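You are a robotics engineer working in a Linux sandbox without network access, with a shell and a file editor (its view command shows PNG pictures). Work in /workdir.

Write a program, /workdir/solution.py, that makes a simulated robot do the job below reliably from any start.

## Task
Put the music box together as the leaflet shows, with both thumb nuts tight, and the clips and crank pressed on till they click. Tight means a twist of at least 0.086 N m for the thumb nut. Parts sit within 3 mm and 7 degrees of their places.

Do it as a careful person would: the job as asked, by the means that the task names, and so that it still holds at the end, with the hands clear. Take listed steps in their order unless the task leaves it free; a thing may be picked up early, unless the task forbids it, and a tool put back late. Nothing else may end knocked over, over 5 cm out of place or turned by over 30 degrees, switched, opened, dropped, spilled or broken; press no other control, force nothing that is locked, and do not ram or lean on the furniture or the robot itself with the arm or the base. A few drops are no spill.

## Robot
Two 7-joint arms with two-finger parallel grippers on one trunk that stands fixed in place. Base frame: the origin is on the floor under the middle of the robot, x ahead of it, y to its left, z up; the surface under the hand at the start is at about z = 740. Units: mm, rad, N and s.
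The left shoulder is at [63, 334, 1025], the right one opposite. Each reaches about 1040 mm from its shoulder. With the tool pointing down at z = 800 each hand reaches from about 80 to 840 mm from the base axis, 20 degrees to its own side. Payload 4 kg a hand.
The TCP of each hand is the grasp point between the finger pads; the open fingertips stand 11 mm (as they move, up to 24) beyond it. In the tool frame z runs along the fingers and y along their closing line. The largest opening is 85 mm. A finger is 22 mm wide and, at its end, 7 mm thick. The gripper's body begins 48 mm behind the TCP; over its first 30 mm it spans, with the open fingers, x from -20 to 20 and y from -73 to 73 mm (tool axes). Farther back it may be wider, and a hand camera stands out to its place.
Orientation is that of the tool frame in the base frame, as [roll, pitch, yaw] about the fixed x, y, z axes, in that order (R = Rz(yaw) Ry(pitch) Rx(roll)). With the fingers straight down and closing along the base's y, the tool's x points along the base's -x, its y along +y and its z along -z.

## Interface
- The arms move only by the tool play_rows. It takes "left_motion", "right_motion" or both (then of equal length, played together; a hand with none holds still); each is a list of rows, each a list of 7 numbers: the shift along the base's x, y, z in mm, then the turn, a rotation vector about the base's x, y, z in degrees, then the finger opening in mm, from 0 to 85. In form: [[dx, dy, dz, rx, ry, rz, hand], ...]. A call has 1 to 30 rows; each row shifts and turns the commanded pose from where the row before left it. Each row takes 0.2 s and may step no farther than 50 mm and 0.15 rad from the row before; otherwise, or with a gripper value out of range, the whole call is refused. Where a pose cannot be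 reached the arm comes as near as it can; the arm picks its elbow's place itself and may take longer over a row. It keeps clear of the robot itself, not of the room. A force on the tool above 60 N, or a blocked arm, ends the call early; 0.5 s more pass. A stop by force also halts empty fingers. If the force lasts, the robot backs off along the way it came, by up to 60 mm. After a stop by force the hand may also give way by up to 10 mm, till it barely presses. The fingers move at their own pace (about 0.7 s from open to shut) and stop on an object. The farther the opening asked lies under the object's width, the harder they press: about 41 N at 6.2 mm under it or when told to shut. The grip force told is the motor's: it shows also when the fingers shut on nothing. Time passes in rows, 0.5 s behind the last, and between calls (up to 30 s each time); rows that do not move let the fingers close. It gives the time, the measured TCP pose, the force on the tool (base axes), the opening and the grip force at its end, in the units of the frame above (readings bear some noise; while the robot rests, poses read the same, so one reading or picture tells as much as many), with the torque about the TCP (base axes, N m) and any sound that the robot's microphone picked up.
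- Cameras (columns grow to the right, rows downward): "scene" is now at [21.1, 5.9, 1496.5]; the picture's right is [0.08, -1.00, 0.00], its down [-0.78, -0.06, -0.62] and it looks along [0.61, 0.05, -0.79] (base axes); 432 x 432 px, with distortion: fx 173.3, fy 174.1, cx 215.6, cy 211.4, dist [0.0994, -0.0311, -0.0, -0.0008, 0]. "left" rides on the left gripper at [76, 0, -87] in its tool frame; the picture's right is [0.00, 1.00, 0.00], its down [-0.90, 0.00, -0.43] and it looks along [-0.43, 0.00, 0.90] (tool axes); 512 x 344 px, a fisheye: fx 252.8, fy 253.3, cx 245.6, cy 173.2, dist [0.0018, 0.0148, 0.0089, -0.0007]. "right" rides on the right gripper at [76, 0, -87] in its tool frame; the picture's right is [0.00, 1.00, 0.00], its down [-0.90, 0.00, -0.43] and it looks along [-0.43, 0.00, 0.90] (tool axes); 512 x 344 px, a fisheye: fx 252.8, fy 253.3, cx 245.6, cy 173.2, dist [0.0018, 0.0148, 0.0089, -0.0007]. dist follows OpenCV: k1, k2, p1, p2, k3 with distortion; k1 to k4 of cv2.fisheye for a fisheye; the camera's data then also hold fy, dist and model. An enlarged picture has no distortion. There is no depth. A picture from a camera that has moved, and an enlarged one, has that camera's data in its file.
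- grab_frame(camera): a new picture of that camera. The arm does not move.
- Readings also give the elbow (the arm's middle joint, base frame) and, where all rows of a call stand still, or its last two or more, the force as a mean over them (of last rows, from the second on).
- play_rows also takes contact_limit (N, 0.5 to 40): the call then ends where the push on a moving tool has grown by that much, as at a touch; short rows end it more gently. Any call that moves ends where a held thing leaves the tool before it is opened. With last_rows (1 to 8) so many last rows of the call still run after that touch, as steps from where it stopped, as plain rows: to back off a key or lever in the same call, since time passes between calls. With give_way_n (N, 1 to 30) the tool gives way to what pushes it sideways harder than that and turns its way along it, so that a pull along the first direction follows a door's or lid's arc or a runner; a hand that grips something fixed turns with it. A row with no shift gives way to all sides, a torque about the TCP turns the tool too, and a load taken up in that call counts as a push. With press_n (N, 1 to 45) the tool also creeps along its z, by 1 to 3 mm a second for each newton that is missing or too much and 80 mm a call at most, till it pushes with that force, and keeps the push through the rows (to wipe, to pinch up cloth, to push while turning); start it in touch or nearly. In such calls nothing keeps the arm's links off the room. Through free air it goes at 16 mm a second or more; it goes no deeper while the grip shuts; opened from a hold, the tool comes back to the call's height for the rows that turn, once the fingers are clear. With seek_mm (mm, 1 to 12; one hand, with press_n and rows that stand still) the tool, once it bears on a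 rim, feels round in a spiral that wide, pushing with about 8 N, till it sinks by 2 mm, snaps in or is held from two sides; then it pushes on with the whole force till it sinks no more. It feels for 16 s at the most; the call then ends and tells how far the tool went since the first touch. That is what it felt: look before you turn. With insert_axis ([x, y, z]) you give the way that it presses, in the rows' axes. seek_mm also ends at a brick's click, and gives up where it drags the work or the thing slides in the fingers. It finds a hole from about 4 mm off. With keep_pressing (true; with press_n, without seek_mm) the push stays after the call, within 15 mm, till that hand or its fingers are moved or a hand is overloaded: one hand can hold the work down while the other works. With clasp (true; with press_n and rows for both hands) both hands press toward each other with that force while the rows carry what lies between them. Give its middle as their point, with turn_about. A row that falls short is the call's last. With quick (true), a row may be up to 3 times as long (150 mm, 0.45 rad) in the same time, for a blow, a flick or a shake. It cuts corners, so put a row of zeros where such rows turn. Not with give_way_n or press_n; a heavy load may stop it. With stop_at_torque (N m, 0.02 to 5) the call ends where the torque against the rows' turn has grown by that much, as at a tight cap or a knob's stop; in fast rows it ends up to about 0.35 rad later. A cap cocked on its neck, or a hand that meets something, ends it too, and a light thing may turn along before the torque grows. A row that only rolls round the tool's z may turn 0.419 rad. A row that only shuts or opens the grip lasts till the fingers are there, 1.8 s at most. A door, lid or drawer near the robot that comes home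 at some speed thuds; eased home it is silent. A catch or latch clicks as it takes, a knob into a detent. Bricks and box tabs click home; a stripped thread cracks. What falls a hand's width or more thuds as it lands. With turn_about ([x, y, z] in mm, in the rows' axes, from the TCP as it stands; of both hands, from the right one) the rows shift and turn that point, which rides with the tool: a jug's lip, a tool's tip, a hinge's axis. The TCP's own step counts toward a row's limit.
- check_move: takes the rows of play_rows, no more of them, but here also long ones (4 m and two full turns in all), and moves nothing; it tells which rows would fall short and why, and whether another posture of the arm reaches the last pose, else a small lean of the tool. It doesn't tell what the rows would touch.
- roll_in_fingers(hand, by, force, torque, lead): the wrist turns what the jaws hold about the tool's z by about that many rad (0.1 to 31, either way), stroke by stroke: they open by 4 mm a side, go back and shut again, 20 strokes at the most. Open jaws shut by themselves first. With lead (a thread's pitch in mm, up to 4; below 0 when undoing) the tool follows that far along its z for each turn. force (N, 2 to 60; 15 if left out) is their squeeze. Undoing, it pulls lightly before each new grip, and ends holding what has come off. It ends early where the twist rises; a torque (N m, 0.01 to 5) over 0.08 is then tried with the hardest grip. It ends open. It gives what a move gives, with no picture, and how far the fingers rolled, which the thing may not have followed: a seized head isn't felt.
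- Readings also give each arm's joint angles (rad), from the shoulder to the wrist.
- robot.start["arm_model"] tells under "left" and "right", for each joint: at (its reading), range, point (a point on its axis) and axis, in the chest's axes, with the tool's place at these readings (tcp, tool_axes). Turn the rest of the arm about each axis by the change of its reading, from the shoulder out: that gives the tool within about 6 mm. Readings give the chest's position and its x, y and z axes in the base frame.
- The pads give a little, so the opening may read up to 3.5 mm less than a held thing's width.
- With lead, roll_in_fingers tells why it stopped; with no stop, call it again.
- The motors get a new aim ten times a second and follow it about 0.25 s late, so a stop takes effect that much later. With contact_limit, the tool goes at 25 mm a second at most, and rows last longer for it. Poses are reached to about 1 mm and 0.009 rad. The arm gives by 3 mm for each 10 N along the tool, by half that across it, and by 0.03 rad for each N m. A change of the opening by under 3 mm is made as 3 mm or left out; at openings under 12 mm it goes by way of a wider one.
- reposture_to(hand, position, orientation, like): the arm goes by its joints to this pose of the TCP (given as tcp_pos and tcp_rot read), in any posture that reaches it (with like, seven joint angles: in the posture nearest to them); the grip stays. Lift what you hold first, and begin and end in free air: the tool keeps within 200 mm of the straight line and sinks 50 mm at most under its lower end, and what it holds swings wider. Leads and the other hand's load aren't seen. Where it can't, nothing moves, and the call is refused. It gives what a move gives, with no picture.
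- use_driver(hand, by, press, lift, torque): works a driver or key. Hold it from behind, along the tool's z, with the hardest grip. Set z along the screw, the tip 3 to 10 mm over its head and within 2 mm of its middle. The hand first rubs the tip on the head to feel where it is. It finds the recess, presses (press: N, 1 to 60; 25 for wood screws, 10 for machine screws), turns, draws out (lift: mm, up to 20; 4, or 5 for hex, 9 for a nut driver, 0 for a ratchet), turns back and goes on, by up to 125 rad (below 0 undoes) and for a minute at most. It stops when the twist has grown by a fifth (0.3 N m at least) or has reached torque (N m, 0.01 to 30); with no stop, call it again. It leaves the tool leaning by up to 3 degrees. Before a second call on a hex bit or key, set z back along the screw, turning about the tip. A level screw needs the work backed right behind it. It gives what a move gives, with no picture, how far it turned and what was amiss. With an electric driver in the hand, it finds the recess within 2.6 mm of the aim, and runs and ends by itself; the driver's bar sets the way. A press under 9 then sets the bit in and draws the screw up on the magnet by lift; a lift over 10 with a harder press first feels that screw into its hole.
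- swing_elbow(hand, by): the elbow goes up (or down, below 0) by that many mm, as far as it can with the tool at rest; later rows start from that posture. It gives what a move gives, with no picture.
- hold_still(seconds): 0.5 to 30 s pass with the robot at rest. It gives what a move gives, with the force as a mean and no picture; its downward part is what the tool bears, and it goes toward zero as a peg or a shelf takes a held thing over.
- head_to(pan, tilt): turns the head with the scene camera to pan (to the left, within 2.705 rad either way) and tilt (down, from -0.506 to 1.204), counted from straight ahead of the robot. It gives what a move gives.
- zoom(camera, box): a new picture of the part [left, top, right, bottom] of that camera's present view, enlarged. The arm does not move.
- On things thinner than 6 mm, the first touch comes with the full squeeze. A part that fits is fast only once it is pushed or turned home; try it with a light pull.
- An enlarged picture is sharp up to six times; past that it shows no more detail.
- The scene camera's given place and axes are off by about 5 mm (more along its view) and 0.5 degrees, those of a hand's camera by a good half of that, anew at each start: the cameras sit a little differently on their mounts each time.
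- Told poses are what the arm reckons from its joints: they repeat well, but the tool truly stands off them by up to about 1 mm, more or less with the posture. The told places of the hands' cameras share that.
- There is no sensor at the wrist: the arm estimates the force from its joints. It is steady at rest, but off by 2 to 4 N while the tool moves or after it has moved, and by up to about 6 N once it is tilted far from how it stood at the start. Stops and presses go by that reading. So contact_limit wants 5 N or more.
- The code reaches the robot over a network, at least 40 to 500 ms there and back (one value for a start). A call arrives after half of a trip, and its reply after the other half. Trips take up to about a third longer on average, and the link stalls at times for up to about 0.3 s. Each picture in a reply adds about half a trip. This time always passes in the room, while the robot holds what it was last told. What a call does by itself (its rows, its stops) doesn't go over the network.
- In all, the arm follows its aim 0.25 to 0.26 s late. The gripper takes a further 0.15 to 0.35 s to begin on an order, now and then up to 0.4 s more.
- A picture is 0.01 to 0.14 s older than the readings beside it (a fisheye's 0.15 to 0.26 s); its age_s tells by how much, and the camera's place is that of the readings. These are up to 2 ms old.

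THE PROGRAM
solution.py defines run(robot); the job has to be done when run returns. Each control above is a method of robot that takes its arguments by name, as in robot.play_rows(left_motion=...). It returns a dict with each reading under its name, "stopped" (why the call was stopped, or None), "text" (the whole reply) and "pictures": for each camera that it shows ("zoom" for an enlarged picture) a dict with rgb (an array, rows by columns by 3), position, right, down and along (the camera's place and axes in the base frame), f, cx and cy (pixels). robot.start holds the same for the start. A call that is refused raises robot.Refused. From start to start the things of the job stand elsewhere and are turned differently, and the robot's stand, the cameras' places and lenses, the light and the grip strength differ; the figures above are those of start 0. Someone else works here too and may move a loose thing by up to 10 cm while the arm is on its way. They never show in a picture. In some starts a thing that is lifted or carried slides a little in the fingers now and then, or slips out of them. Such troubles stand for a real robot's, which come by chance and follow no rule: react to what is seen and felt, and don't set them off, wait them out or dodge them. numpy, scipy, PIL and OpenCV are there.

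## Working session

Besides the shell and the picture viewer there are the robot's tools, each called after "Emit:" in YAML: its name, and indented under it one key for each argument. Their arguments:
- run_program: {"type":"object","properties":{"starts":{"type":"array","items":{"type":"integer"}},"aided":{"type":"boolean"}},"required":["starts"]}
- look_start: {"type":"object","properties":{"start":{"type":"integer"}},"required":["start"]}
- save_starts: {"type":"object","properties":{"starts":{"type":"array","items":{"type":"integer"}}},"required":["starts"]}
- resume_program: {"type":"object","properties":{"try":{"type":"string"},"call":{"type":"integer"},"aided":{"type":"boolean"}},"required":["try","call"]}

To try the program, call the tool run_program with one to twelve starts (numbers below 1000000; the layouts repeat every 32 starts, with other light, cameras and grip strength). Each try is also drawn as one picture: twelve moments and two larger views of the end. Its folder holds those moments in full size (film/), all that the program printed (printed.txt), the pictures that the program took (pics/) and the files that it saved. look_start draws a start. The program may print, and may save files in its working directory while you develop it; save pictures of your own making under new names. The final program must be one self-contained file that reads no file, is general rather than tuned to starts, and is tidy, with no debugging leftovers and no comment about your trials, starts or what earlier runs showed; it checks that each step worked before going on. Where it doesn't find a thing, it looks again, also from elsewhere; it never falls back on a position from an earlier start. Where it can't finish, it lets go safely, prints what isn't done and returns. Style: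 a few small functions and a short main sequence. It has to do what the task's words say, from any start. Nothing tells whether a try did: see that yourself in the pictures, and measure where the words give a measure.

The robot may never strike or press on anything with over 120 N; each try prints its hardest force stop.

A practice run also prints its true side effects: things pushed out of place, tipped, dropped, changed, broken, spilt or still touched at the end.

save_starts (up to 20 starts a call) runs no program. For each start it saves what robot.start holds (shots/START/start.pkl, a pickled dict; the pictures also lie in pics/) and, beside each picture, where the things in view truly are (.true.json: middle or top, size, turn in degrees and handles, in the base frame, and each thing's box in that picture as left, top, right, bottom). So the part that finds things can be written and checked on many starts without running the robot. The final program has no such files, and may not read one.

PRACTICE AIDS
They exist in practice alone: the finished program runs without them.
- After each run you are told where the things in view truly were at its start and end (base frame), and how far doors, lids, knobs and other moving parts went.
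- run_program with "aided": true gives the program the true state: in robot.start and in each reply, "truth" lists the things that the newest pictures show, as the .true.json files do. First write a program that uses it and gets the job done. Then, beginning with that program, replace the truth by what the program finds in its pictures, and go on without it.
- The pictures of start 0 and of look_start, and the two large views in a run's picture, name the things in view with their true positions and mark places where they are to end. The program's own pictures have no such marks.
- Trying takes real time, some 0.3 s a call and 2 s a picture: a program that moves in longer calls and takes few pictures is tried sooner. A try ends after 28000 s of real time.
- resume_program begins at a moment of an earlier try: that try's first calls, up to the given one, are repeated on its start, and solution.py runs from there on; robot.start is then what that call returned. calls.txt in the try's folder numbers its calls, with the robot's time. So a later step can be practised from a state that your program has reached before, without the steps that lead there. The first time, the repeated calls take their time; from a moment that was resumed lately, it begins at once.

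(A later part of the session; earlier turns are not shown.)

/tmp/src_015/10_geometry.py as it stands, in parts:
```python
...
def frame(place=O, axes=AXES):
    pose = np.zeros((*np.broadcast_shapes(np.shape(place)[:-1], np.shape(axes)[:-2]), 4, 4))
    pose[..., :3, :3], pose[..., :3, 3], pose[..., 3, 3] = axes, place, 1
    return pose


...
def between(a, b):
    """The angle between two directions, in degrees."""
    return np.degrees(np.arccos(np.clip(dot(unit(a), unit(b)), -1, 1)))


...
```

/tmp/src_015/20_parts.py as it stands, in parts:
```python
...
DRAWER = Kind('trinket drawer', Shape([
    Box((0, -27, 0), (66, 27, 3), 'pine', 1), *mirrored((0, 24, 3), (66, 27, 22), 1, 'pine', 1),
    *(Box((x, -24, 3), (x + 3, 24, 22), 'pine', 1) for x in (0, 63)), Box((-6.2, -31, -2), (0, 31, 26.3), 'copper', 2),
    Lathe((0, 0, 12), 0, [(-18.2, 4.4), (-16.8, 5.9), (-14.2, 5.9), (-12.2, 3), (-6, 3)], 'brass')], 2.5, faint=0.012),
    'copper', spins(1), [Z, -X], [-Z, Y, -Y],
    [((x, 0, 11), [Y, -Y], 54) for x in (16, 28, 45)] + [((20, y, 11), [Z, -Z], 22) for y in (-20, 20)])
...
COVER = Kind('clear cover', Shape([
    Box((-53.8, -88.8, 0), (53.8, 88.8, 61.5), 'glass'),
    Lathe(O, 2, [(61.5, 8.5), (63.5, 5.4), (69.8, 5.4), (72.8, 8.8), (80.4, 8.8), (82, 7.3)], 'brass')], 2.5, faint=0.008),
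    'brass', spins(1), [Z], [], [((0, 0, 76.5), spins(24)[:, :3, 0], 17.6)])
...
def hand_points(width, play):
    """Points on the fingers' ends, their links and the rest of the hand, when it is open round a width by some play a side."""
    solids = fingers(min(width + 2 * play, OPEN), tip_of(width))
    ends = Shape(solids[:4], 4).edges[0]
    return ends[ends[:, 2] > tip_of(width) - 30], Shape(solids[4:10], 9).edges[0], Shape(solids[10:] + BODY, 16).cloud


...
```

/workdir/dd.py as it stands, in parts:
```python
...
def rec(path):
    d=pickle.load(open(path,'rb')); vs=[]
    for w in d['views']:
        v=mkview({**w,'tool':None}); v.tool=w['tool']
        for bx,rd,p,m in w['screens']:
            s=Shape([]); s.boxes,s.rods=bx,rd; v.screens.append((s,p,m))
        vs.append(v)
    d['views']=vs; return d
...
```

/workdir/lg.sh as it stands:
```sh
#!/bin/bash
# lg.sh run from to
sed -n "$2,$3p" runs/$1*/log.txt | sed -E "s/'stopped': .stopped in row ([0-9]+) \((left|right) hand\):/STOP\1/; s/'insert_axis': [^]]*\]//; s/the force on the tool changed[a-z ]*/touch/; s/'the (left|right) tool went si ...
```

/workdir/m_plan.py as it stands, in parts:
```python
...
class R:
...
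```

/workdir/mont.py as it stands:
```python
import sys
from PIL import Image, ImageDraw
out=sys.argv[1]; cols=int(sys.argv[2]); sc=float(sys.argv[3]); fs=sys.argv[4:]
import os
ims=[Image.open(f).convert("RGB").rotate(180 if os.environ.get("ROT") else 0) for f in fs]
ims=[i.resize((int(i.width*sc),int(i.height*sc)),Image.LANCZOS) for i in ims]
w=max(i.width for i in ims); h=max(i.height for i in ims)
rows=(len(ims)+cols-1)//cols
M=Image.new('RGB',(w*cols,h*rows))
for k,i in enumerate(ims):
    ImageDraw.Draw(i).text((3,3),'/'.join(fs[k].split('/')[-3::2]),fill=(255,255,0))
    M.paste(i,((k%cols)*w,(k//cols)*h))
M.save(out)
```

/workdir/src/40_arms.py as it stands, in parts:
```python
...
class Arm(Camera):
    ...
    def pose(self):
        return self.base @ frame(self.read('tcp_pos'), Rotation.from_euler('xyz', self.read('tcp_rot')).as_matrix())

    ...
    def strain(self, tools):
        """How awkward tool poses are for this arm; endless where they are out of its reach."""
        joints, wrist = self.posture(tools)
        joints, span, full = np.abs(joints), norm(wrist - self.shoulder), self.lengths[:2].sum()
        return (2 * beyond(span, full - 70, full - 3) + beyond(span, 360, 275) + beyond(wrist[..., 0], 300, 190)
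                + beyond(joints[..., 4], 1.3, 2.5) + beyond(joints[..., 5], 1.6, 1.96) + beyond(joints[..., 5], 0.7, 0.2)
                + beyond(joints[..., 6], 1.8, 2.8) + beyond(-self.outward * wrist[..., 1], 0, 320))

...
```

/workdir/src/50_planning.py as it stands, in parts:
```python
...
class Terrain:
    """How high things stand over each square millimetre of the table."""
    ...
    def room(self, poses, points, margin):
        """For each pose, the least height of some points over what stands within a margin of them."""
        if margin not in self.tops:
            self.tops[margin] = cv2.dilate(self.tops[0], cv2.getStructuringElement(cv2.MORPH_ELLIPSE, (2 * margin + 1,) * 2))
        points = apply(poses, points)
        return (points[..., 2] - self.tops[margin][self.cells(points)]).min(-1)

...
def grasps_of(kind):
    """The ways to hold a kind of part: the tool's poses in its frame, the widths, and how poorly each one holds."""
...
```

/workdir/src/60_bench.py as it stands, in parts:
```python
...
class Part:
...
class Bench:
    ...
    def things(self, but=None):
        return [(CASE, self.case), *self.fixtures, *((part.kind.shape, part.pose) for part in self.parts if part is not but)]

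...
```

```bash
cd /workdir; ls runs/016_start6 | grep -v '^d[0-9]'; ls runs/016_start6/film; cat m_plan.py; cat dd.py
```

```text
calls.txt
film
film.png
log.txt
pics
printed.txt
solution.py
00_0s.png
01_50s.png
02_97s.png
03_152s.png
04_218s.png
05_332s.png
06_560s.png
07_780s.png
08_1017s.png
09_1238s.png
10_1476s.png
11_1678s.png
from dd import *
import sys,time
S=pickle.load(open('data/scenes.pkl','rb'))
class R:
    def __init__(s,n): s.start=pickle.load(open(f'shots/{n}/start.pkl','rb'))
def bench_of(s):
    b=Bench(R(s))
    for a in b.arms: a.base=S[s]['K']
    b.fixtures.append((LEAFLET,S[s]['leaf'])); b.parts=[Part(KINDS[n],p.copy(),True) for n,p in S[s]['parts']]; return b
if __name__=='__main__':
  for s in map(int,sys.argv[1:]) if sys.argv[1:] else STARTS:
    b=bench_of(s); out=[]; t=time.time()
    for seat in SEATS:
        o=seat.kind.name.split()[-1][:3]
        for i in range(4):
            try: part,m=choose(b,seat)
            except Trouble as e:
                part=[p for p in b.parts if p.kind is seat.kind and not p.fitted][0]; o+=f' FAIL{part.middle.round()}up{part.pose[2,:3].round(1)}'; break
            o+=f' {m.arm.name[0]}{m.cost:.1f}({between(-(part.pose@m.grasp)[:3,2],Z):.0f},{between(-(m.end@m.grasp)[:3,2],Z):.0f})'; part.pose=m.end
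            if m.last: break
        part.pose=seat.pose; part.fitted=True; out.append(o)
    print(s,f'{time.time()-t:.0f}s','|'.join(out),flush=True)
from dv import *
import pickle
def mkview(d):
    v=View.__new__(View); v.pose=d['pose']; v.f=d['f']; v.centre=d['centre']; v.rgb=d['rgb'].astype(np.float32); v.size=np.array(v.rgb.shape[1::-1]); v.slopes={}; v.tool=d['tool']
    v.screens=[] if v.tool is None else [(Shape(fingers(d.get('gap',85),tip_of(d.get('gap',85)))),v.tool,.7)]
    return v
def data(s):
    D=pickle.load(open(f'/workdir/data/{s}.pkl','rb')); D['views']=[(t,mkview(d)) for t,d in D['views']]; return D
def data2(s):
    D=data(s); c=D['case']@inv(D['case_head'])
    for t,v in D['views']:
        if t in('head','mid','wide'): v.told=v.pose; v.pose=c@v.pose
    return D
def of(D,tag): return [v for t,v in D['views'] if t==tag or t[0]==tag]
STARTS=(1,2,3,7,8,9,10,12,14,16,18)
KINDS={k.name:k for k in (CYLINDER,CLIP,FLYWHEEL,BLOCK,COMB,NUT,DRAWER,CRANK,COVER)}
GT=pickle.load(open('/workdir/data/gt.pkl','rb'))
def rec(path):
    d=pickle.load(open(path,'rb')); vs=[]
    for w in d['views']:
        v=mkview({**w,'tool':None}); v.tool=w['tool']
        for bx,rd,p,m in w['screens']:
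            s=Shape([]); s.boxes,s.rods=bx,rd; v.screens.append((s,p,m))
        vs.append(v)
    d['views']=vs; return d
def recs(run,name,stereo=None):
    import re
    for f in sorted(glob.glob(f'/workdir/runs/{run}*/log.txt')):
        for m in re.finditer(r' d(\d+) (match|recognise) %s ([\d.]+)'%name,open(f).read()):
            d=rec(f.replace('log.txt','d%03d.pkl'%int(m[1]))); d['id']=f.split('start')[1].split('/')[0]+'d'+m[1]
            if stereo is None or stereo==(len(d['views'])>1): yield d
```

```bash
cd /workdir; ./lg.sh 016_start6 588 612 200; grep -n -E 'LEAF|TRUTH' runs/016_start6/log.txt | head -40; grep -n "drawer\|cover" runs/016_start6/log.txt | grep -v TROUBLE | head -20
```

```text
491 l n6 d[-78.8 23.32 -16.57] -> [-112.71 -14.55 200.96] F[ 1. -0.1 -0.6] g85.2/0 
 d139 match case 0.79 at [-11.96 -1.38 42.71] moved [0.22 0.41 0.21] [-0.06 -0.08 -0.03]
 d140 match nut 0.82 at [-43.84 -36.45 80.19] moved [-0.29 -0.84 0.48] [-0.52 0.66 -0. ]
===== fill trinket drawer t 1454.1
TROUBLE no hand can get at the trinket drawer as it lies
494 l n15 d[-5.75 1.8 29.39] -> [-117.11 -13.44 230.36] F[ 0.2 0. -0.6] g85.2/0 {cl: 15} 
495 l n7 d[ 73.57 -31.98 84.55] -> [-44.39 -45.73 314.86] F[ 0.6 -0.7 -0.1] g85.2/0 
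497 l n6 d[-77.92 24.24 -16.71] -> [-122.33 -21.23 298.16] F[ 1.5 1.1 -0.3] g85.2/0 
 d141 match case 0.91 at [-11.38 -1.73 42.27] moved [ 0.52 -0.3 -0.23] [ 0.1 -0.11 0.02]
499 l repo n1 d[0 0 0] -> [-318.34 516.48 290.36] F[1.8 0. 0.3] g85.2/0 
500 r n18 d[ 391.59 289.88 -144.17] -> [ 71.81 -315.79 147.35] F[-1.1 0.4 1.2] g0.0/33 
501 r n3 -> [ 71.61 -316.09 147.15] F[-1.4 0.5 1.2] g85.2/0 
503 r n6 d[ 15.1 -81.45 -3.26] -> [ 86.36 -397.33 144.55] F[-0.5 0.1 0.4] g85.2/0 
 d142 recognise drawer 0.81 at [ 98.68 -347.48 11.29] moved [ 0.52 -0.63 -0.08] [ 0.09 0.19 -0.08]
TROUBLE no hand can get at the trinket drawer as it lies
505 r n14 d[ 0.23 -1.28 29.97] -> [ 86.46 -398.53 174.05] F[-0.9 0.2 2.1] g85.2/0 {cl: 15} 
506 r n18 d[-208.27 428.19 126.4 ] -> [-121.02 29.71 299.75] F[-2.8 -1.6 1.6] g85.2/0 
508 r n6 d[ 15.41 -82.04 3.4 ] -> [-105.78 -52.14 303.55] F[-0.3 -0.2 1. ] g85.2/0 
 d143 match case 0.93 at [-11.47 -2.22 42.46] moved [-0.18 -0.57 -0.04] [-0.19 -0.26 -0.12]
510 r n14 d[ 167.87 -248.62 -163.14] -> [ 61.56 -301.66 139.95] F[ 0.4 -0.4 1. ] g85.2/0 
512 r n6 d[ 22.62 -80.02 8.75] -> [ 84.31 -381.83 148.85] F[-0.3 1.4 0.8] g85.2/0 
 d144 recognise drawer 0.84 at [ 98.77 -347.48 11.68] moved [0.09 0. 0.39] [ 0.86 0.62 -0.1 ]
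TROUBLE no hand can get at the trinket drawer as it lies
514 r n14 d[-0.84 2.93 29.84] -> [ 83.02 -379.62 179.05] F[-0.6 -0.7 0.9] g85.2/0 {cl: 15} 
515 r n17 d[-204.76 408.59 121.4 ] -> [-120.72 30.21 301.15] F[-2.1 0.8 1.5] g85.2/0 
2:  TRUTH pin cylinder [703. 346.  24.] {'yaw': 0.0, 'tilt': 90}
3:  TRUTH comb block [546. 358.  10.] {'yaw': -130.0, 'tilt': 0}
4:  TRUTH steel comb [520. 254.  11.] {'yaw': -90.0, 'tilt': 0}
5:  TRUTH flywheel [429.  51.  11.] {'yaw': -4.0, 'tilt': 0}
6:  TRUTH trinket drawer [ 748. -302.   13.] {'yaw': 164.0, 'tilt': 2}
7:  TRUTH clear cover [ 638. -323.   41.] {'yaw': 89.0, 'tilt': 0}
8:  TRUTH bearing clip [465. 327.   6.] {'yaw': 111.0, 'tilt': 90}
9:  TRUTH bearing clip [716. 208.   6.] {'yaw': -131.0, 'tilt': 90}
10:  TRUTH thumb nut [527. 168.   7.] {'yaw': 13.0, 'tilt': 0}
11:  TRUTH thumb nut [519. 447.   7.] {'yaw': 126.0, 'tilt': 0}
12:  TRUTH crank [ 474. -237.   15.] {'yaw': -41.0, 'tilt': 30}
13:  TRUTH music box work board [604.  44.  10.] {'yaw': -90.0, 'tilt': 0}
14:  TRUTH music box case [649.  44.  41.] {'yaw': -90.0, 'tilt': 0}
19:LEAF [array([252., -99., 131.])] kit [658.  44. 748.]
20:  TRUTH pin cylinder [ 46. 301.  24.] {'yaw': 0.0, 'tilt': 90}
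21:  TRUTH comb block [-111.  314.   10.] {'yaw': -130.0, 'tilt': 0}
22:  TRUTH steel comb [-137.  210.   11.] {'yaw': -90.0, 'tilt': 0}
23:  TRUTH flywheel [-229.    7.   11.] {'yaw': -4.0, 'tilt': 0}
24:  TRUTH trinket drawer [  90. -347.   13.] {'yaw': 164.0, 'tilt': 2}
25:  TRUTH clear cover [ -20. -367.   41.] {'yaw': 89.0, 'tilt': 0}
26:  TRUTH bearing clip [-192.  283.    6.] {'yaw': 111.0, 'tilt': 90}
27:  TRUTH bearing clip [ 59. 163.   6.] {'yaw': -131.0, 'tilt': 90}
28:  TRUTH thumb nut [-130.  124.    7.] {'yaw': 13.0, 'tilt': 0}
29:  TRUTH thumb nut [-138.  403.    7.] {'yaw': 126.0, 'tilt': 0}
30:  TRUTH crank [-184. -281.   15.] {'yaw': -41.0, 'tilt': 30}
32:  TRUTH music box case [-9. -0. 41.] {'yaw': -90.0, 'tilt': 0}
33:  TRUTH music box work board [-54.  -0.  10.] {'yaw': -90.0, 'tilt': 0}
34:  TRUTH music box leaflet [ 267. -100.  125.] {'yaw': -89.0, 'tilt': 0}
42:  TRUTH blue shorts [ 178. -614.   23.] {}
104:  TRUTH pin cylinder [ 54. 300.  55.] {'yaw': 1.0, 'tilt': 90}
107:  TRUTH pin cylinder [ 17. -34. 123.] {'yaw': 3.0, 'tilt': 91}
112:  TRUTH pin cylinder [ 19. -34.  92.] {'yaw': 3.0, 'tilt': 91}
117:  TRUTH pin cylinder [ 17. -34.  82.] {'yaw': 3.0, 'tilt': 91}
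123:  TRUTH pin cylinder [ 18. -34.  71.] {'yaw': 1.0, 'tilt': 90}
140:  TRUTH bearing clip [-183.  284.   37.] {'yaw': -132.0, 'tilt': 90}
143:  TRUTH bearing clip [ 17.  50. 115.] {'yaw': 90.0, 'tilt': 0}
148:  TRUTH bearing clip [19. 49. 96.] {'yaw': 90.0, 'tilt': 1}
152:  TRUTH bearing clip [18. 50. 92.] {'yaw': 90.0, 'tilt': 13}
157:  TRUTH bearing clip [19. 51. 87.] {'yaw': 90.0, 'tilt': 13}
162:  TRUTH bearing clip [29. 62. 53.] {'yaw': -178.0, 'tilt': 90}
6:  TRUTH trinket drawer [ 748. -302.   13.] {'yaw': 164.0, 'tilt': 2}
7:  TRUTH clear cover [ 638. -323.   41.] {'yaw': 89.0, 'tilt': 0}
24:  TRUTH trinket drawer [  90. -347.   13.] {'yaw': 164.0, 'tilt': 2}
25:  TRUTH clear cover [ -20. -367.   41.] {'yaw': 89.0, 'tilt': 0}
61:===== locate trinket drawer t 84.3
66:  d10 recognise drawer 0.82 at [  98.15 -346.86   11.37] moved [-0.35  2.17 -1.26] [ 47.9  169.39   6.87]
67:===== locate clear cover t 100.0
70:  d11 recognise cover 0.85 at [ -11.94 -366.79   41.2 ] moved [0.35 2.69 1.03] [   1.17   -0.39 -179.67]
591:===== fill trinket drawer t 1454.1
601:  d142 recognise drawer 0.81 at [  98.68 -347.48   11.29] moved [ 0.52 -0.63 -0.08] [ 0.09  0.19 -0.08]
609:  d144 recognise drawer 0.84 at [  98.77 -347.48   11.68] moved [0.09 0.   0.39] [ 0.86  0.62 -0.1 ]
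617:  d146 recognise drawer 0.84 at [  98.69 -347.57   11.38] moved [-0.08 -0.09 -0.3 ] [-0.01 -0.13  0.03]
625:  d148 recognise drawer 0.83 at [  98.61 -347.58   11.44] moved [-0.08 -0.01  0.06] [ 0.01  0.09 -0.02]
633:  d150 recognise drawer 0.82 at [  98.55 -347.33   11.68] moved [-0.06  0.25  0.24] [ 1.01  1.23 -0.06]
641:  d152 recognise drawer 0.83 at [  98.76 -347.59   11.64] moved [ 0.21 -0.25 -0.04] [-0.97 -1.33  0.07]
649:  d154 recognise drawer 0.84 at [  98.65 -347.38   11.3 ] moved [-0.11  0.21 -0.33] [-0.17 -0.08  0.01]
657:  d156 recognise drawer 0.84 at [  98.51 -347.52   11.11] moved [-0.13 -0.14 -0.2 ] [ 0.09  0.2  -0.03]
665:  d158 recognise drawer 0.81 at [  98.6  -347.26   11.34] moved [0.09 0.25 0.23] [-0.79 -0.77  0.09]
```

View /workdir/runs/016_start6/film/11_1678s.png

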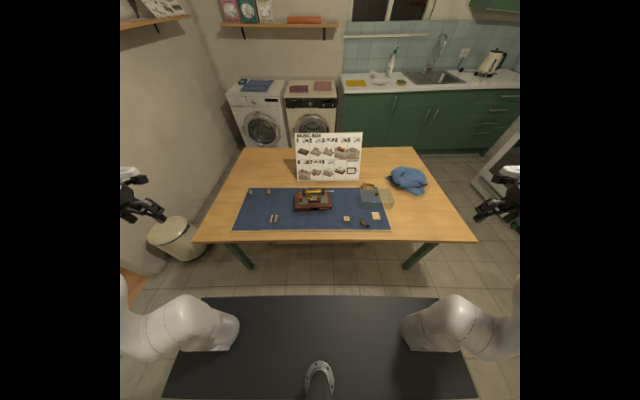

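```bash
cd /workdir; rm -f v/a.png; python3 mont.py v/a.png 2 1 runs/016_start6/d142.jpg runs/016_start6/d011.jpg
cat > t.py <<'E'
from m_plan import *
d=rec('runs/016_start6/d142.pkl'); c=rec('runs/016_start6/d011.pkl')
np.set_printoptions(precision=2,suppress=True,linewidth=200)
print(d['pose'],c['pose'])
b=Bench(R(6))
for a in b.arms: a.base=frame((-658,-44,-748))
b.parts=[Part(DRAWER,d['pose'],True),Part(COVER,c['pose'],True)]
part=b.parts[0]; T=Terrain(b.things(part))
grasps,widths,poor=grasps_of(DRAWER)
arm=b.arms[1]
for w in set(widths):
    tools=part.pose@grasps[widths==w]
    up=between(-tools[:,:3,2],Z)<68
    st=arm.strain(tools)<np.inf
    print(w,len(tools),up.sum(),(up&st).sum())
    tools=tools[up&st]
    for play in (3.5,2):
      for pts,m,l in zip(hand_points(w,play),(1,4,12),(.8,2,8)):
        r=T.room(tools,pts,m); print('  ',play,m,(r>l).sum(), r.max() if len(r) else None)
E
python3 t.py
```

```text
[[  -0.27   -0.96    0.03  104.8 ]
 [  -0.96    0.27    0.03 -324.87]
 [  -0.04   -0.02   -1.     24.34]
 [   0.      0.      0.      1.  ]] [[  -1.     -0.03   -0.    -11.9 ]
 [   0.03   -1.     -0.   -366.75]
 [  -0.     -0.      1.      0.2 ]
 [   0.      0.      0.      1.  ]]
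54 5306 2208 1776
   3.5 1 1054 14.189691916028266
   3.5 4 0 -6.429226011339807
   3.5 12 0 7.595067534312818
   2 1 1060 14.220409335309505
   2 4 0 -5.258513049352494
   2 12 0 7.625784953594064
22 2284 0 0
   3.5 1 0 None
   3.5 4 0 None
   3.5 12 0 None
   2 1 0 None
   2 4 0 None
   2 12 0 None
```

View /workdir/v/a.png

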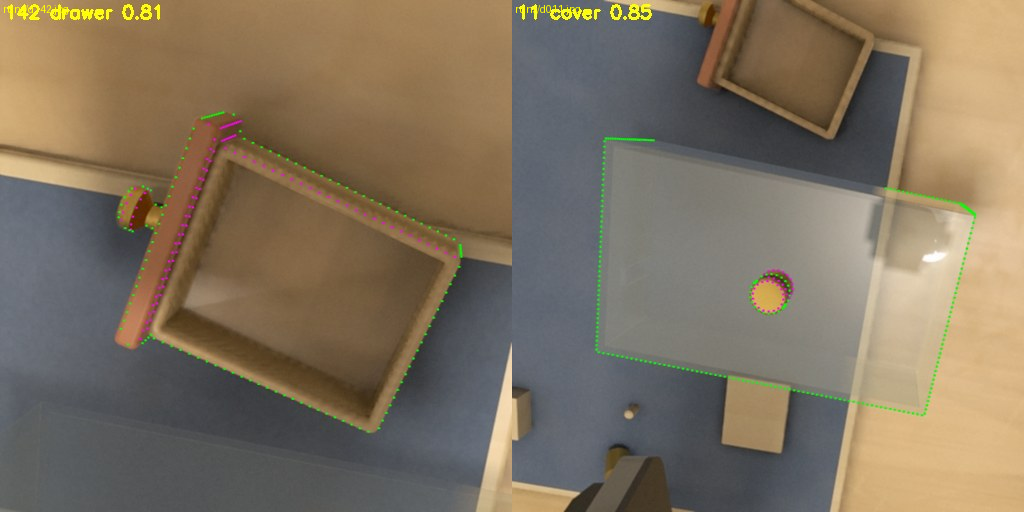

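```bash
cd /workdir; cat src/30_vision.py
```

```text
# ---------------------------------------------------------------- pictures

def screened(screens, points, eye):
    """Which points are hidden from an eye by any of some (shape, pose, margin)."""
    hidden = np.zeros(len(points), bool)
    for shape, pose, margin in screens:
        hidden |= shape.hides(apply(inv(pose), points), apply(inv(pose), eye), margin)
    return hidden


class View:
    """An enlarged picture with the pose of its camera."""

    def __init__(self, picture):
        axes = Rotation.from_matrix(np.column_stack([picture[k] for k in ('right', 'down', 'along')])).as_matrix()
        self.pose = frame(picture['position'], axes)
        self.f, self.centre = picture['f'], np.array([picture['cx'], picture['cy']])
        self.rgb = np.asarray(picture['rgb'], np.float32)
        self.size = np.array(self.rgb.shape[1::-1])
        self.screens = []
        self.slopes = {}

    @property
    def eye(self):
        return self.pose[:3, 3]

    def flatten(self, local):
        return self.centre + self.f * local[..., :2] / np.maximum(local[..., 2:], 1)

    def project(self, points):
        return self.flatten((points - self.eye) @ self.pose[:3, :3])

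    def rays(self, pixels):
        flat = (np.asarray(pixels) - self.centre) / self.f
        return unit(flat @ self.pose[:3, :2].T + self.pose[:3, 2])

    def at_height(self, pixels, height):
        rays = self.rays(pixels)
        return self.eye + rays * ((height - self.eye[2]) / np.minimum(rays[..., 2:], -1e-3))

    def scale(self, point):
        """Pixels to a millimetre at a point."""
        return self.f / max(dot(point - self.eye, self.pose[:3, 2]), 1)

    def shows(self, points):
        """Which points are in the picture and not behind the things listed as its screens."""
        pixels = self.project(points)
        return ((pixels > 3) & (pixels < self.size - 4)).all(-1) & ~screened(self.screens, points, self.eye)

    @cached_property
    def colours(self):
        """For each pixel, one bit for each of the colours that it may be."""
        tones = np.log(cv2.GaussianBlur(self.rgb, (0, 0), 0.7) + 8) @ np.array([[1 / 3, 1, 0], [1 / 3, -1, 1], [1 / 3, 0, -1]])
        usual_mat = np.array([4.35, -0.09, -0.14])
        mat = (np.abs(tones - usual_mat) < (0.7, 0.1, 0.12)).all(-1)
        tones -= np.median(tones[mat], 0) if mat.mean() > 0.02 else usual_mat
        return sum(cv2.inRange(tones, *np.array(ends, float)) & 1 << bit for bit, ends in enumerate(COLOURS.values()))

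    def slope(self, blur):
        """Gradients of brightness and, counting more since shadows leave it alone, of hue."""
        if blur not in self.slopes:
            tones = cv2.GaussianBlur((self.rgb + 20) ** 1.5, (0, 0), blur)
            gain = 0.11 * (blur + 0.5) / cv2.dilate(tones, np.ones((6 * blur + 1,) * 2))
            mix = np.array([[0.33, 1.2, 0.8], [0.34, -1.2, 0.8], [0.33, 0, -1.6]], np.float32)
            self.slopes[blur] = [cv2.Sobel(tones, -1, *order) * gain @ mix for order in ((1, 0), (0, 1))]
        return self.slopes[blur]

    def ridges(self, blur, faint):
        """Edge directions at twice their angle, about 1 long on an edge and fading beside it."""
        if (blur, faint) not in self.slopes:
            across, down = self.slope(1)
            ridges = np.dstack([dot(down, down) - dot(across, across), -2 * dot(across, down)])
            ridges /= cv2.dilate(norm(ridges), np.ones((5, 5)))[..., None] + faint ** 2
            self.slopes[blur, faint] = cv2.GaussianBlur(ridges, (0, 0), blur) * np.hypot(blur / 1.2, 1)
        return self.slopes[blur, faint]

    def nearest_edges(self, pixels, normals, reach, faint):
        """How far along each normal the likeliest edge lies, and how clear it is (0 to 1)."""
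        steps = np.linspace(-reach, reach, 2 * int(min(reach, 14)) + 3)
        where = (pixels[:, None] + steps[:, None] * normals[:, None]).astype(np.float32)
        across, down = (cv2.remap(g, where, None, cv2.INTER_LINEAR) for g in self.slope(2 if reach > 14 else 1))
        nx, ny = normals.T[:, :, None, None]
        strength = np.maximum(norm(across * nx + down * ny) - norm(down * nx - across * ny), 0)
        before, here, after = strength[:, :-2], strength[:, 1:-1], strength[:, 2:]
        clear = here ** 2 / (here ** 2 + faint ** 2) * (here >= before) * (here > after)
        best = np.arange(len(pixels)), np.argmax(clear * here ** 0.5 * np.exp(-1.5 * (steps[1:-1] / reach) ** 2), 1)
        lean = (before - after)[best] / np.minimum(2 * (before - 2 * here + after)[best], -1e-9)
        return steps[1:-1][best[1]] + np.clip(lean, -1, 1) * (steps[1] - steps[0]), clear[best]


def behind(views, screens):
    """The same views, with more things known to be in the way."""
    views = [copy.copy(view) for view in views]
    for view in views:
        view.screens = view.screens + screens
    return views


def edge_errors(shape, pose, view, reach):
    """For the edge points in sight: the points, their pixels to a mm of movement, errors in pixels, weights, clarity."""
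    points, tangents, weights = shape.outline(apply(inv(pose), view.eye))
    points, tangents = apply(pose, points), tangents @ pose[:3, :3].T
    shown = view.shows(points)
    if shown.sum() < 3:
        return None
    points, tangents, weights = points[shown], tangents[shown], weights[shown]
    pixels = view.project(points)
    along = view.project(points + 0.1 * tangents) - pixels
    normals = unit(along)[:, ::-1] * (1, -1)
    rates = np.stack([dot(view.project(points + 0.1 * axis) - pixels, normals) * 10 for axis in AXES], 1)
    errors, clear = view.nearest_edges(pixels, normals, reach, shape.faint)
    return points, rates, errors, weights * np.minimum(10 * norm(along) / norm(rates), 1), clear


def fit(shape, pose, views, reaches=(4, 4, 3, 2, 1.5, 1, 1, 0.7, 0.7), doubt=(20, 20, 20, 15, 15, 15), axes=AXES):
    """Moves a pose till the shape's edges lie on those in the pictures; also gives the share of edges that do.

    doubt tells how far off the first pose may be: in degrees about the axes, and in mm along them.
    """
    first, shifts = pose, np.zeros((len(views), 3))
    scaled = np.kron(np.eye(2), axes) / np.r_[np.radians(doubt[:3]), doubt[3:]]
    slack = 0.4 if len(views) > 1 else 0.01
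    for reach in reaches:
        middle = apply(pose, shape.middle)
        normal = np.eye(6 + shifts.size) / slack ** 2
        normal[:6, :6] = scaled @ scaled.T
        pull = normal @ np.r_[twist_between(pose, first, middle), -shifts.ravel()]
        matched, total = 0.0, 1e-9
        for i, view in enumerate(views):
            scale = view.scale(middle)
            pixels = max(reach * scale, 2.5)
            found = edge_errors(shape, frame(shifts[i]) @ pose, view, pixels)
            if found is None:
                continue
            points, rates, errors, weights, clear = found
            rows = np.zeros((len(points), len(pull)))
            rows[:, :3], rows[:, 3:6], rows[:, 6 + 3 * i:9 + 3 * i] = np.cross(points - middle, rates), rates, rates
            trust = weights * clear / (errors ** 2 + (0.3 * pixels) ** 2) / 4
            normal += rows.T @ (rows * trust[:, None])
            pull += rows.T @ (errors * trust)
            matched += np.sum(weights * clear * np.exp(-0.5 * (errors / max(1.0, shape.rough * scale)) ** 2))
            total += weights.sum()
        step = np.linalg.solve(normal, pull)
        pose, shifts = nudged(pose, step[:6], middle), shifts + step[6:].reshape(-1, 3)
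    return pose, matched / total


def likeness(shape, poses, view, blur, colour=None):
    """How well each of many poses explains a picture, from 0 to 1: by its edges and, if one is named, by colour."""
    def at(image, pixels):
        return cv2.remap(image, pixels, None, cv2.INTER_NEAREST)

    sights = np.einsum('nji,nj->ni', poses[:, :3, :3], view.eye - apply(poses, shape.middle))
    used, which = np.unique(np.argmax(sights @ SIGHTS.T, 1), return_inverse=True)
    points, colours = (np.array(column)[which] for column in zip(*map(shape.aspect, used)))
    local = apply((inv(view.pose) @ poses).astype(np.float32), points.astype(np.float32))
    edges, ahead, beside, skin = np.split(view.flatten(local).astype(np.float32), 4, 1)
    dx, dy = np.moveaxis(ahead - edges, -1, 0)
    ridges = at(view.ridges(round(max(blur * view.scale(apply(poses[0], shape.middle)), 1)), shape.faint), edges)
    score = np.clip((ridges[..., 0] * (dx * dx - dy * dy) + ridges[..., 1] * 2 * dx * dy) / (dx * dx + dy * dy + 1e-9), 0, 1)
    if colour:
        spilt = at(view.colours, beside) >> list(COLOURS).index(colour) & 1
        score = 0.55 * score + 0.45 * (at(view.colours, skin) >> colours & 1) - 0.45 * spilt
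    return score.mean(1)


def search(shape, poses, views, steps, blurs, colour=None):
    """Lets the likeliest of many poses climb by ever smaller random steps (degrees and mm); gives those that end best."""
    def rate(poses, blur):
        return sum(likeness(shape, poses, view, blur, colour) for view in views) / len(views)

    poses = poses[np.argsort(-rate(poses, blurs[0]))]
    for stage, blur in enumerate(blurs):
        poses = np.repeat(poses[:int(52 * 0.5 ** stage) + 8], 30, 0)
        twists = RANDOM.normal(size=(len(poses), 6)) * np.r_[np.radians(steps[:3]), steps[3:]] * 0.7 ** stage
        twists[::30] = 0
        poses = nudged(poses, twists, apply(poses, shape.middle))
        scores = rate(poses, blur).reshape(-1, 30)
        order = np.argsort(-scores.max(1))
        poses = poses[30 * order + scores.argmax(1)[order]]
    return poses


def best(finds):
    """The one of some (pose, score) with the highest score."""
    return max(finds, key=lambda find: find[1], default=(None, 0))


def match(shape, pose, views, doubt, colour=None, fine=0.7):
    """Finds a shape near a pose that may be off by so many degrees about, and mm along, the axes."""
    doubt, middle = np.array(doubt, float), apply(pose, shape.middle)
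    usual, blurs = np.r_[np.radians(doubt[:3]), doubt[3:]], np.geomspace(max(doubt[3:].max() / 2.5, fine), fine * 0.7, 6)
    guesses = search(shape, nudged(pose, RANDOM.normal(size=(2500, 6)) * usual, middle), views, doubt / 3, blurs, colour)
    finds = [fit(shape, guess, views, fine * np.array([4, 3, 2, 2, 1.5, 1, 1]), doubt) for guess in (pose, *guesses[:5])]
    return max(finds, key=lambda find: find[1] - 0.005 * norm(twist_between(pose, find[0], middle) / usual) ** 2)


def resting(shape, up):
    """The pose in which a shape lies on the plane z = 0, its middle over the origin, with one of its directions up."""
    pose = tipping(up, Z) @ frame(-shape.middle)
    return frame(-Z * apply(pose, shape.cloud)[:, 2].min()) @ pose


def scattered(shape, up, count=1200):
    """Such poses turned at random, and leaning a little."""
    rest, leans = resting(shape, up), np.c_[RANDOM.normal(size=(count, 2)) * 3 / shape.radius, np.zeros((count, 4))]
    return turn(Z, RANDOM.uniform(0, 360, count)) @ nudged(rest, leans, apply(rest, shape.middle))


def patches(view, colour, area):
    """The pixels of each patch of a colour that shows, unscreened, over a level area between two corners."""
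    mask = cv2.morphologyEx(view.colours >> list(COLOURS).index(colour) & 1, cv2.MORPH_OPEN, np.ones((3, 3)))
    pixels = np.argwhere(mask)[:, ::-1]
    places = view.at_height(pixels, area[0][2] + 10)
    pixels = pixels[view.shows(places) & ((places > area[0]) & (places < area[1]))[:, :2].all(1)]
    labels = cv2.connectedComponents(cv2.dilate(mask, np.ones((3, 3))))[1][pixels[:, 1], pixels[:, 0]]
    return [pixels[labels == label] for label in np.unique(labels)]


def spot(shape, colour, ups, view, area):
    """Yields a pose and a score for each patch of a shape's colour in a picture, and each way that it may lie."""
    tinted = shape.skin[0][shape.skin[2] == list(COLOURS).index(colour)]
    face, step = np.sort(np.ptp(tinted, axis=0))[1:].prod(), max(1.5, shape.radius / 40)
    steps = np.r_[np.array([60, 60, 100]) * step / shape.radius, step, step, 0.3]
    for pixels, up in itertools.product(patches(view, colour, area), ups):
        if 0.06 < len(pixels) / view.scale(view.at_height(pixels.mean(0), area[0][2])) ** 2 / face < 4:
            poses = frame(Z * area[0][2]) @ scattered(shape, up)
            middles, aims = apply(poses, tinted.mean(0)), RANDOM.choice(pixels, (3, len(poses))).mean(0)
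            poses = frame(view.at_height(aims, middles[:, 2:]) - middles) @ poses
            pose = search(shape, poses, [view], steps, step * np.array([1.5, 1.2, 0.9, 0.7]), colour)[0]
            pose, score = fit(shape, pose, [view], step * np.array([2, 2, 1.5, 1, 1]), 5 * steps)
            yield pose, 0.3 * score + 0.7 * likeness(shape, pose[None], view, 0, colour)[0]


def recognise(kind, pose, views):
    """The pose and score of a part that lies near a pose, whichever way it is turned."""
    shape, step = kind.shape, max(1.5, kind.shape.radius / 40)
    steps = np.r_[np.ones(3) * 90 * step / shape.radius, np.ones(3) * step]
    finds = []
    for turns in [scattered(shape, up, 3000) for up in kind.rests + kind.ups] + [frame(axes=Rotation.random(6000, RANDOM).as_matrix())]:
        middles = apply(pose, shape.middle) + RANDOM.normal(size=(len(turns), 3)) * 4
        guesses = search(shape, frame(middles - apply(turns, shape.middle)) @ turns, views, steps,
                         step * np.array([1.6, 1.2, 0.9, 0.6, 0.4]), kind.colour)
        finds += [fit(shape, guess, views, (3, 2, 2, 1.5, 1, 0.7, 0.7)) for guess in guesses[:2]]
    area = apply(pose, shape.cloud).min(0) + np.array([(-150, -150, 0), (250, 250, 0)])
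    spotted, _ = best(spot(shape, kind.colour, kind.rests + kind.ups, views[0], area))
    finds += [match(shape, guess, views, np.r_[steps[:3], 4, 4, 6], kind.colour) for guess in (pose, spotted) if guess is not None]
    return best(finds + [match(shape, best(finds)[0], views, steps)])


def slot_clarity(cover, view):
    """How clearly both sides of the slot show where they would be if the cover had this pose."""
    wall = SLOT + np.stack(np.meshgrid(spread(-8, 8, 0.25), 0, spread(-13, 15, 0.25)), -1)[0]
    tones = np.log(cv2.remap(view.rgb, view.project(apply(cover, wall)).astype(np.float32), None, cv2.INTER_LINEAR) + 8)
    steps = norm(np.median(np.gradient(cv2.GaussianBlur(tones, (0, 0), 3), axis=0), axis=1))
    return steps.reshape(2, -1)[:, 8:-8].max(1).min()
```

```bash
cd /workdir; ./lg.sh 016_start8 406 488 175
```

```text
PLAN bearing clip cost 2.76 right w33.4 last=True from [-137. 107. 5.] tilts 31 60 end [ 15. -61. 71.] cpu 11
348 l n22 d[-250.1 555.4 142.2] -> [-358.94 636.73 289.71] F[ 0.5 -1.9 -0.7] g85.2/0 
349 l repo n1 d[0 0 0] -> [-357.49 637.97 289.61] F[ 0. -1.3 -1.7] g85.2/0 
350 r n3 -> [-404.24 -485.57 291.19] F[ 0.4 0.3 -0.1] g43.5/0 
351 r n24 d[ 242.41 596.96 -220.14] -> [-138.55 100.25 70.39] F[ 2.1 -1.3 1.1] g43.5/0 
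 d90 match clip 0.96 at [-136.76 104.42 6.34] moved [ 0.42 -2.58 1.09] [-2.63 -0.01 0.1 ]
353 r n2 d[ 1.44 -0.85 -12.99] -> [-136.66 99.87 57.89] F[ 1.3 -1.1 0.3] g43.5/0 
354 r n15 d[ -0.29 -0.54 -30.49] -> [-136.49 99.07 27.59] F[ 0.3 -0.4 0.7] g43.5/0 {cl: 7} 
355 r n3 -> [-136.49 99.07 27.69] F[ 0.4 -0.4 0.8] g33.7/31 
356 r n15 d[-0.09 -0. 30. ] -> [-137.15 100.09 57.59] F[ 1.4 -0.4 -0.2] g33.7/31 {cl: 15} 
 d91 match clip 0.90 at [-136.79 106.06 37.63] moved [0.63 0.62 1.39] [-1.73 1.95 -0.4 ]
 TRUTH bearing clip [ 16. -58. 109.] {'yaw': -88.0, 'tilt': 4}
358 r n30 d[ 159.62 -174.59 62.66] -> [ 15.63 -81.91 119.99] F[ 2.8 -0.1 0.8] g33.7/31 
359 r n1 -> [ 15.34 -81.6 119.49] F[ 2.8 -0.3 0.6] g33.7/31 
 d92 match clip 0.97 at [ 15.04 -62.09 110.53] moved [-0.48 -0.24 -2.12] [-0.74 0.12 -0.74]
 d93 match case 0.76 at [-2.13 -1.33 43.98] moved [-0.12 -2.43 1.48] [ 0.08 0.16 -0.41]
 TRUTH bearing clip [ 15. -58. 95.] {'yaw': -88.0, 'tilt': 3}
362 r n4 d[ -0.59 -0.91 -14.26] -> [ 15.02 -82.09 104.99] F[2.4 0.1 0.1] g33.7/31 
 d94 match clip 0.97 at [ 15. -62.67 96.72] moved [-0.05 0.52 0.43] [ 0.14 0. -0.28]
 d95 match case 0.69 at [-2.01 -1.32 44.14] moved [ 0.23 -0.05 1.64] [0.16 0.17 0.07]
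 TRUTH bearing clip [ 14. -59. 88.] {'yaw': -88.0, 'tilt': 7}
365 r n2 d[ 0.18 0.37 -5.76] -> [ 15.02 -81.99 99.09] F[2.8 1. 0.4] g33.7/31 
 d96 match clip 0.95 at [ 14.41 -63. 89.24] moved [-0.6 1. 0.45] [ 0.15 -0.01 -0.17]
 d97 match case 0.68 at [-2.13 -1.24 44.25] moved [ 0. -0.05 1.75] [ 0.12 0.1 -0.05]
368 r n2 d[-0.35 0.67 0.52] -> [ 15.27 -80.8 99.69] F[3.4 0.5 0.8] g33.7/31 
 TRUTH bearing clip [ 15. -58. 79.] {'yaw': -89.0, 'tilt': 8}
369 r n7 d[ 0. -0. -9.] -> [ 14.87 -80.88 91.19] F[ 3. -0.5 1.5] g33.7/30 {cl: 7} 
370 r n7 -> [ 15.27 -80.8 87.79] F[-2.9 -2.9 15.4] g33.7/31 {'press_n': 16, } 
371 r n7 -> [ 15.38 -80.7 87.69] F[-5.8 -4.7 24.3] g33.7/30 {'press_n': 24, } 
372 r n7 -> [ 15.28 -80.6 88.09] F[ 1.5 -0.5 4. ] g33.7/31 {'press_n': 4, } 
373 r n3 -> [ 15.06 -81.09 86.09] F[ 2.2 -0.7 1.1] g40.8/0 
374 r n14 d[-0.06 -0. 30. ] -> [ 15.34 -81.6 116.29] F[ 3.4 -0.4 0.2] g40.8/0 {cl: 15} 
375 r n3 d[-0.03 -0. 12.85] -> [ 15.24 -81.5 128.99] F[ 3. -0.5 -0.2] g40.8/0 
376 r n3 -> [ 15.24 -81.6 128.99] F[ 3. -0.6 -0.2] g0.0/20 
377 r n8 d[-3.3 14.05 -5.9 ] -> [ 11.54 -66.83 123.19] F[-0.7 -0.5 0.3] g0.0/19 
378 r n10 d[ 1. -0.55 -18.6 ] -> [ 12.33 -67.16 111.99] F[-0.2 -0.8 1.5] g0.0/20 {cl: 7} {STOP8 touch'}
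379 r n5 d[ 0.2 -0.25 -7.4 ] -> [ 12.49 -67.97 112.09] F[ 0.3 -1.7 0.7] g0.0/20 {cl: 7} {STOP4 touch'}
380 r n7 -> [ 12.51 -67.67 111.59] F[-8.1 -4.6 20.6] g0.0/21 {'press_n': 20, } 
381 r n7 -> [ 12.7 -67.88 111.69] F[-13.6 -6.3 32.7] g0.0/21 {'press_n': 33, } 
382 r n7 -> [ 12.8 -67.88 111.49] F[-19.1 -8.3 44.8] g0.0/21 {'press_n': 45, } 
383 r n7 -> [ 13. -67.79 111.49] F[-19.4 -8.2 44.9] g0.0/21 {'press_n': 45, } 
384 r n7 -> [ 13.41 -67.51 111.99] F[-0.6 -2.1 4. ] g0.0/21 {'press_n': 4, } 
385 r n5 d[-0. 0. 20.] -> [ 12.91 -67.59 130.19] F[ 1.5 -0.2 0.6] g0.0/20 
386 r n9 d[-0.65 12.72 94.16] -> [ 13.03 -54.88 224.49] F[0.2 1.2 1.7] g0.0/19 
387 r n3 -> [ 13.02 -55.08 224.49] F[0.1 1. 1.7] g85.2/0 
389 r n6 d[-79.83 -6.57 -26.13] -> [-67.08 -58.41 198.19] F[-0.7 0.5 0.9] g85.2/0 
 d98 match case 0.83 at [-0.98 -0.79 42.95] moved [1.23 0.36 0.45] [ 0.09 -0.28 0.12]
 d99 match clip 0.87 at [ 16.7 -60.11 76.79] moved [ 0.71 3.03 -0.65] [ 0.13 -0.57 -0.09]
392 r repo n1 d[0 0 0] -> [-403.12 -485.01 290.59] F[-0.7 0.3 0.3] g85.2/0 
393 r n3 -> [-403.52 -485. 290.49] F[-0.8 0. -0.3] g0.0/25 
394 r n22 d[ 403.19 438.85 -166.92] -> [ 16.51 -62.83 123.59] F[-1.2 0.8 1.1] g0.0/25 
395 r n10 d[ 0.79 -0.15 -18.52] -> [ 17.28 -63.56 111.89] F[-1.1 0.7 2.9] g0.0/21 {cl: 7} {STOP9 touch'}
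396 r n5 d[-0.01 0.55 -6.82] -> [ 17.29 -63.36 111.99] F[-0.8 0.6 2.2] g0.0/25 {cl: 7} {STOP4 touch'}
397 r n7 -> [ 17.19 -63.36 111.59] F[-8.1 -2.1 19.8] g0.0/21 {'press_n': 20, } 
398 r n7 -> [ 17.19 -63.36 111.49] F[-14.2 -4.2 32.7] g0.0/21 {'press_n': 33, } 
399 r n7 -> [ 17.4 -63.17 110.99] F[-19.9 -6.2 45. ] g0.0/22 {'press_n': 45, } 
 TRUTH bearing clip [ 17. -57. 76.] {'yaw': -88.0, 'tilt': 0}
400 r n7 -> [ 17.6 -63.18 110.99] F[-19.6 -6.1 44.9] g0.0/21 {'press_n': 45, } 
401 r n7 -> [ 17.7 -62.98 112.09] F[-1.3 0.5 4.2] g0.0/21 {'press_n': 4, } 
402 r n5 d[-0. 0. 20.] -> [ 17.79 -63.38 129.89] F[-0.7 0.8 0.8] g0.0/25 
403 r n6 d[-32.23 18.46 90.3 ] -> [-13.8 -42.97 220.59] F[ 0.8 0.3 -0.1] g0.0/25 
404 r n3 -> [-13.8 -42.97 220.59] F[0.8 0.4 0. ] g85.2/0 
406 r n6 d[ 9.99 -83.02 -13.58] -> [ -7.03 -126.82 206.09] F[0.1 0.2 0.2] g85.2/0 
 d100 match case 0.83 at [-0.96 -0.44 43.51] moved [-0.19 0.29 1.01] [ 0.4 -0.04 0.15]
 d101 match clip 0.83 at [ 16.5 -59.97 77.48] moved [ 0.18 2.95 -0.12] [-0.4 -0.34 -0.04]
409 r repo n1 d[0 0 0] -> [-403.83 -485.18 290.79] F[0.5 1.1 1.4] g85.2/0 
410 r n3 -> [-404.13 -485.17 290.69] F[0.3 1.2 1.1] g0.0/24 
411 r n22 d[ 403.77 439.67 -167.12] -> [ 18.48 -63.51 123.79] F[-0.7 0.5 0.8] g0.0/24 
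412 r n10 d[ -1.23 1.07 -18.72] -> [ 17.53 -62.37 112.19] F[-1.2 0.4 0.6] g0.0/23 {cl: 7} {STOP10 touch'}
413 r n5 d[-0.23 -0.03 -7.12] -> [ 17.63 -62.28 112.09] F[-0.3 0.3 -0.3] g0.0/23 {cl: 7} {STOP4 touch'}
414 r n7 -> [ 17.63 -62.28 111.79] F[-9.6 -2.9 20.1] g0.0/21 {'press_n': 20, } 
415 r n7 -> [ 17.72 -62.48 111.39] F[-15.3 -4.9 33.1] g0.0/21 {'press_n': 33, } 
416 r n7 -> [ 17.82 -62.49 111.29] F[-20.7 -6.8 45.2] g0.0/21 {'press_n': 45, } 
417 r n7 -> [ 18.03 -62.39 111.29] F[-20.5 -6.9 44.9] g0.0/21 {'press_n': 45, } 
418 r n7 -> [ 18.14 -62.2 111.89] F[-2.3 -0.2 3.8] g0.0/21 {'press_n': 4, } 
419 r n5 d[-0. 0. 20.] -> [ 18.22 -62.7 129.09] F[ 0.1 1. -0.4] g0.0/24 
420 r n2 d[-0.1 0.5 2.8] -> [ 17.75 -61.78 131.19] F[-0.4 0.7 -0.1] g0.0/24 
421 r n6 d[-32.16 17.48 89. ] -> [-13.21 -43.2 220.79] F[1.1 0.9 1. ] g0.0/24 
422 r n3 -> [-13.71 -43.18 220.59] F[0.8 1.4 0.7] g85.2/0 
424 r n6 d[ 9.86 -82.19 -13.58] -> [ -6.57 -125.44 206.69] F[-0.1 0.1 1.8] g85.2/0 
 d102 match case 0.82 at [-0.41 -0.33 43.59] moved [ 0.52 -0.19 1.09] [0.43 0.02 0.09]
 d103 match clip 0.86 at [ 17.11 -59.58 76.95] moved [ 0.12 3.23 -0.66] [-0.62 -0.58 -0.07]
===== fill flywheel t 879.2
```

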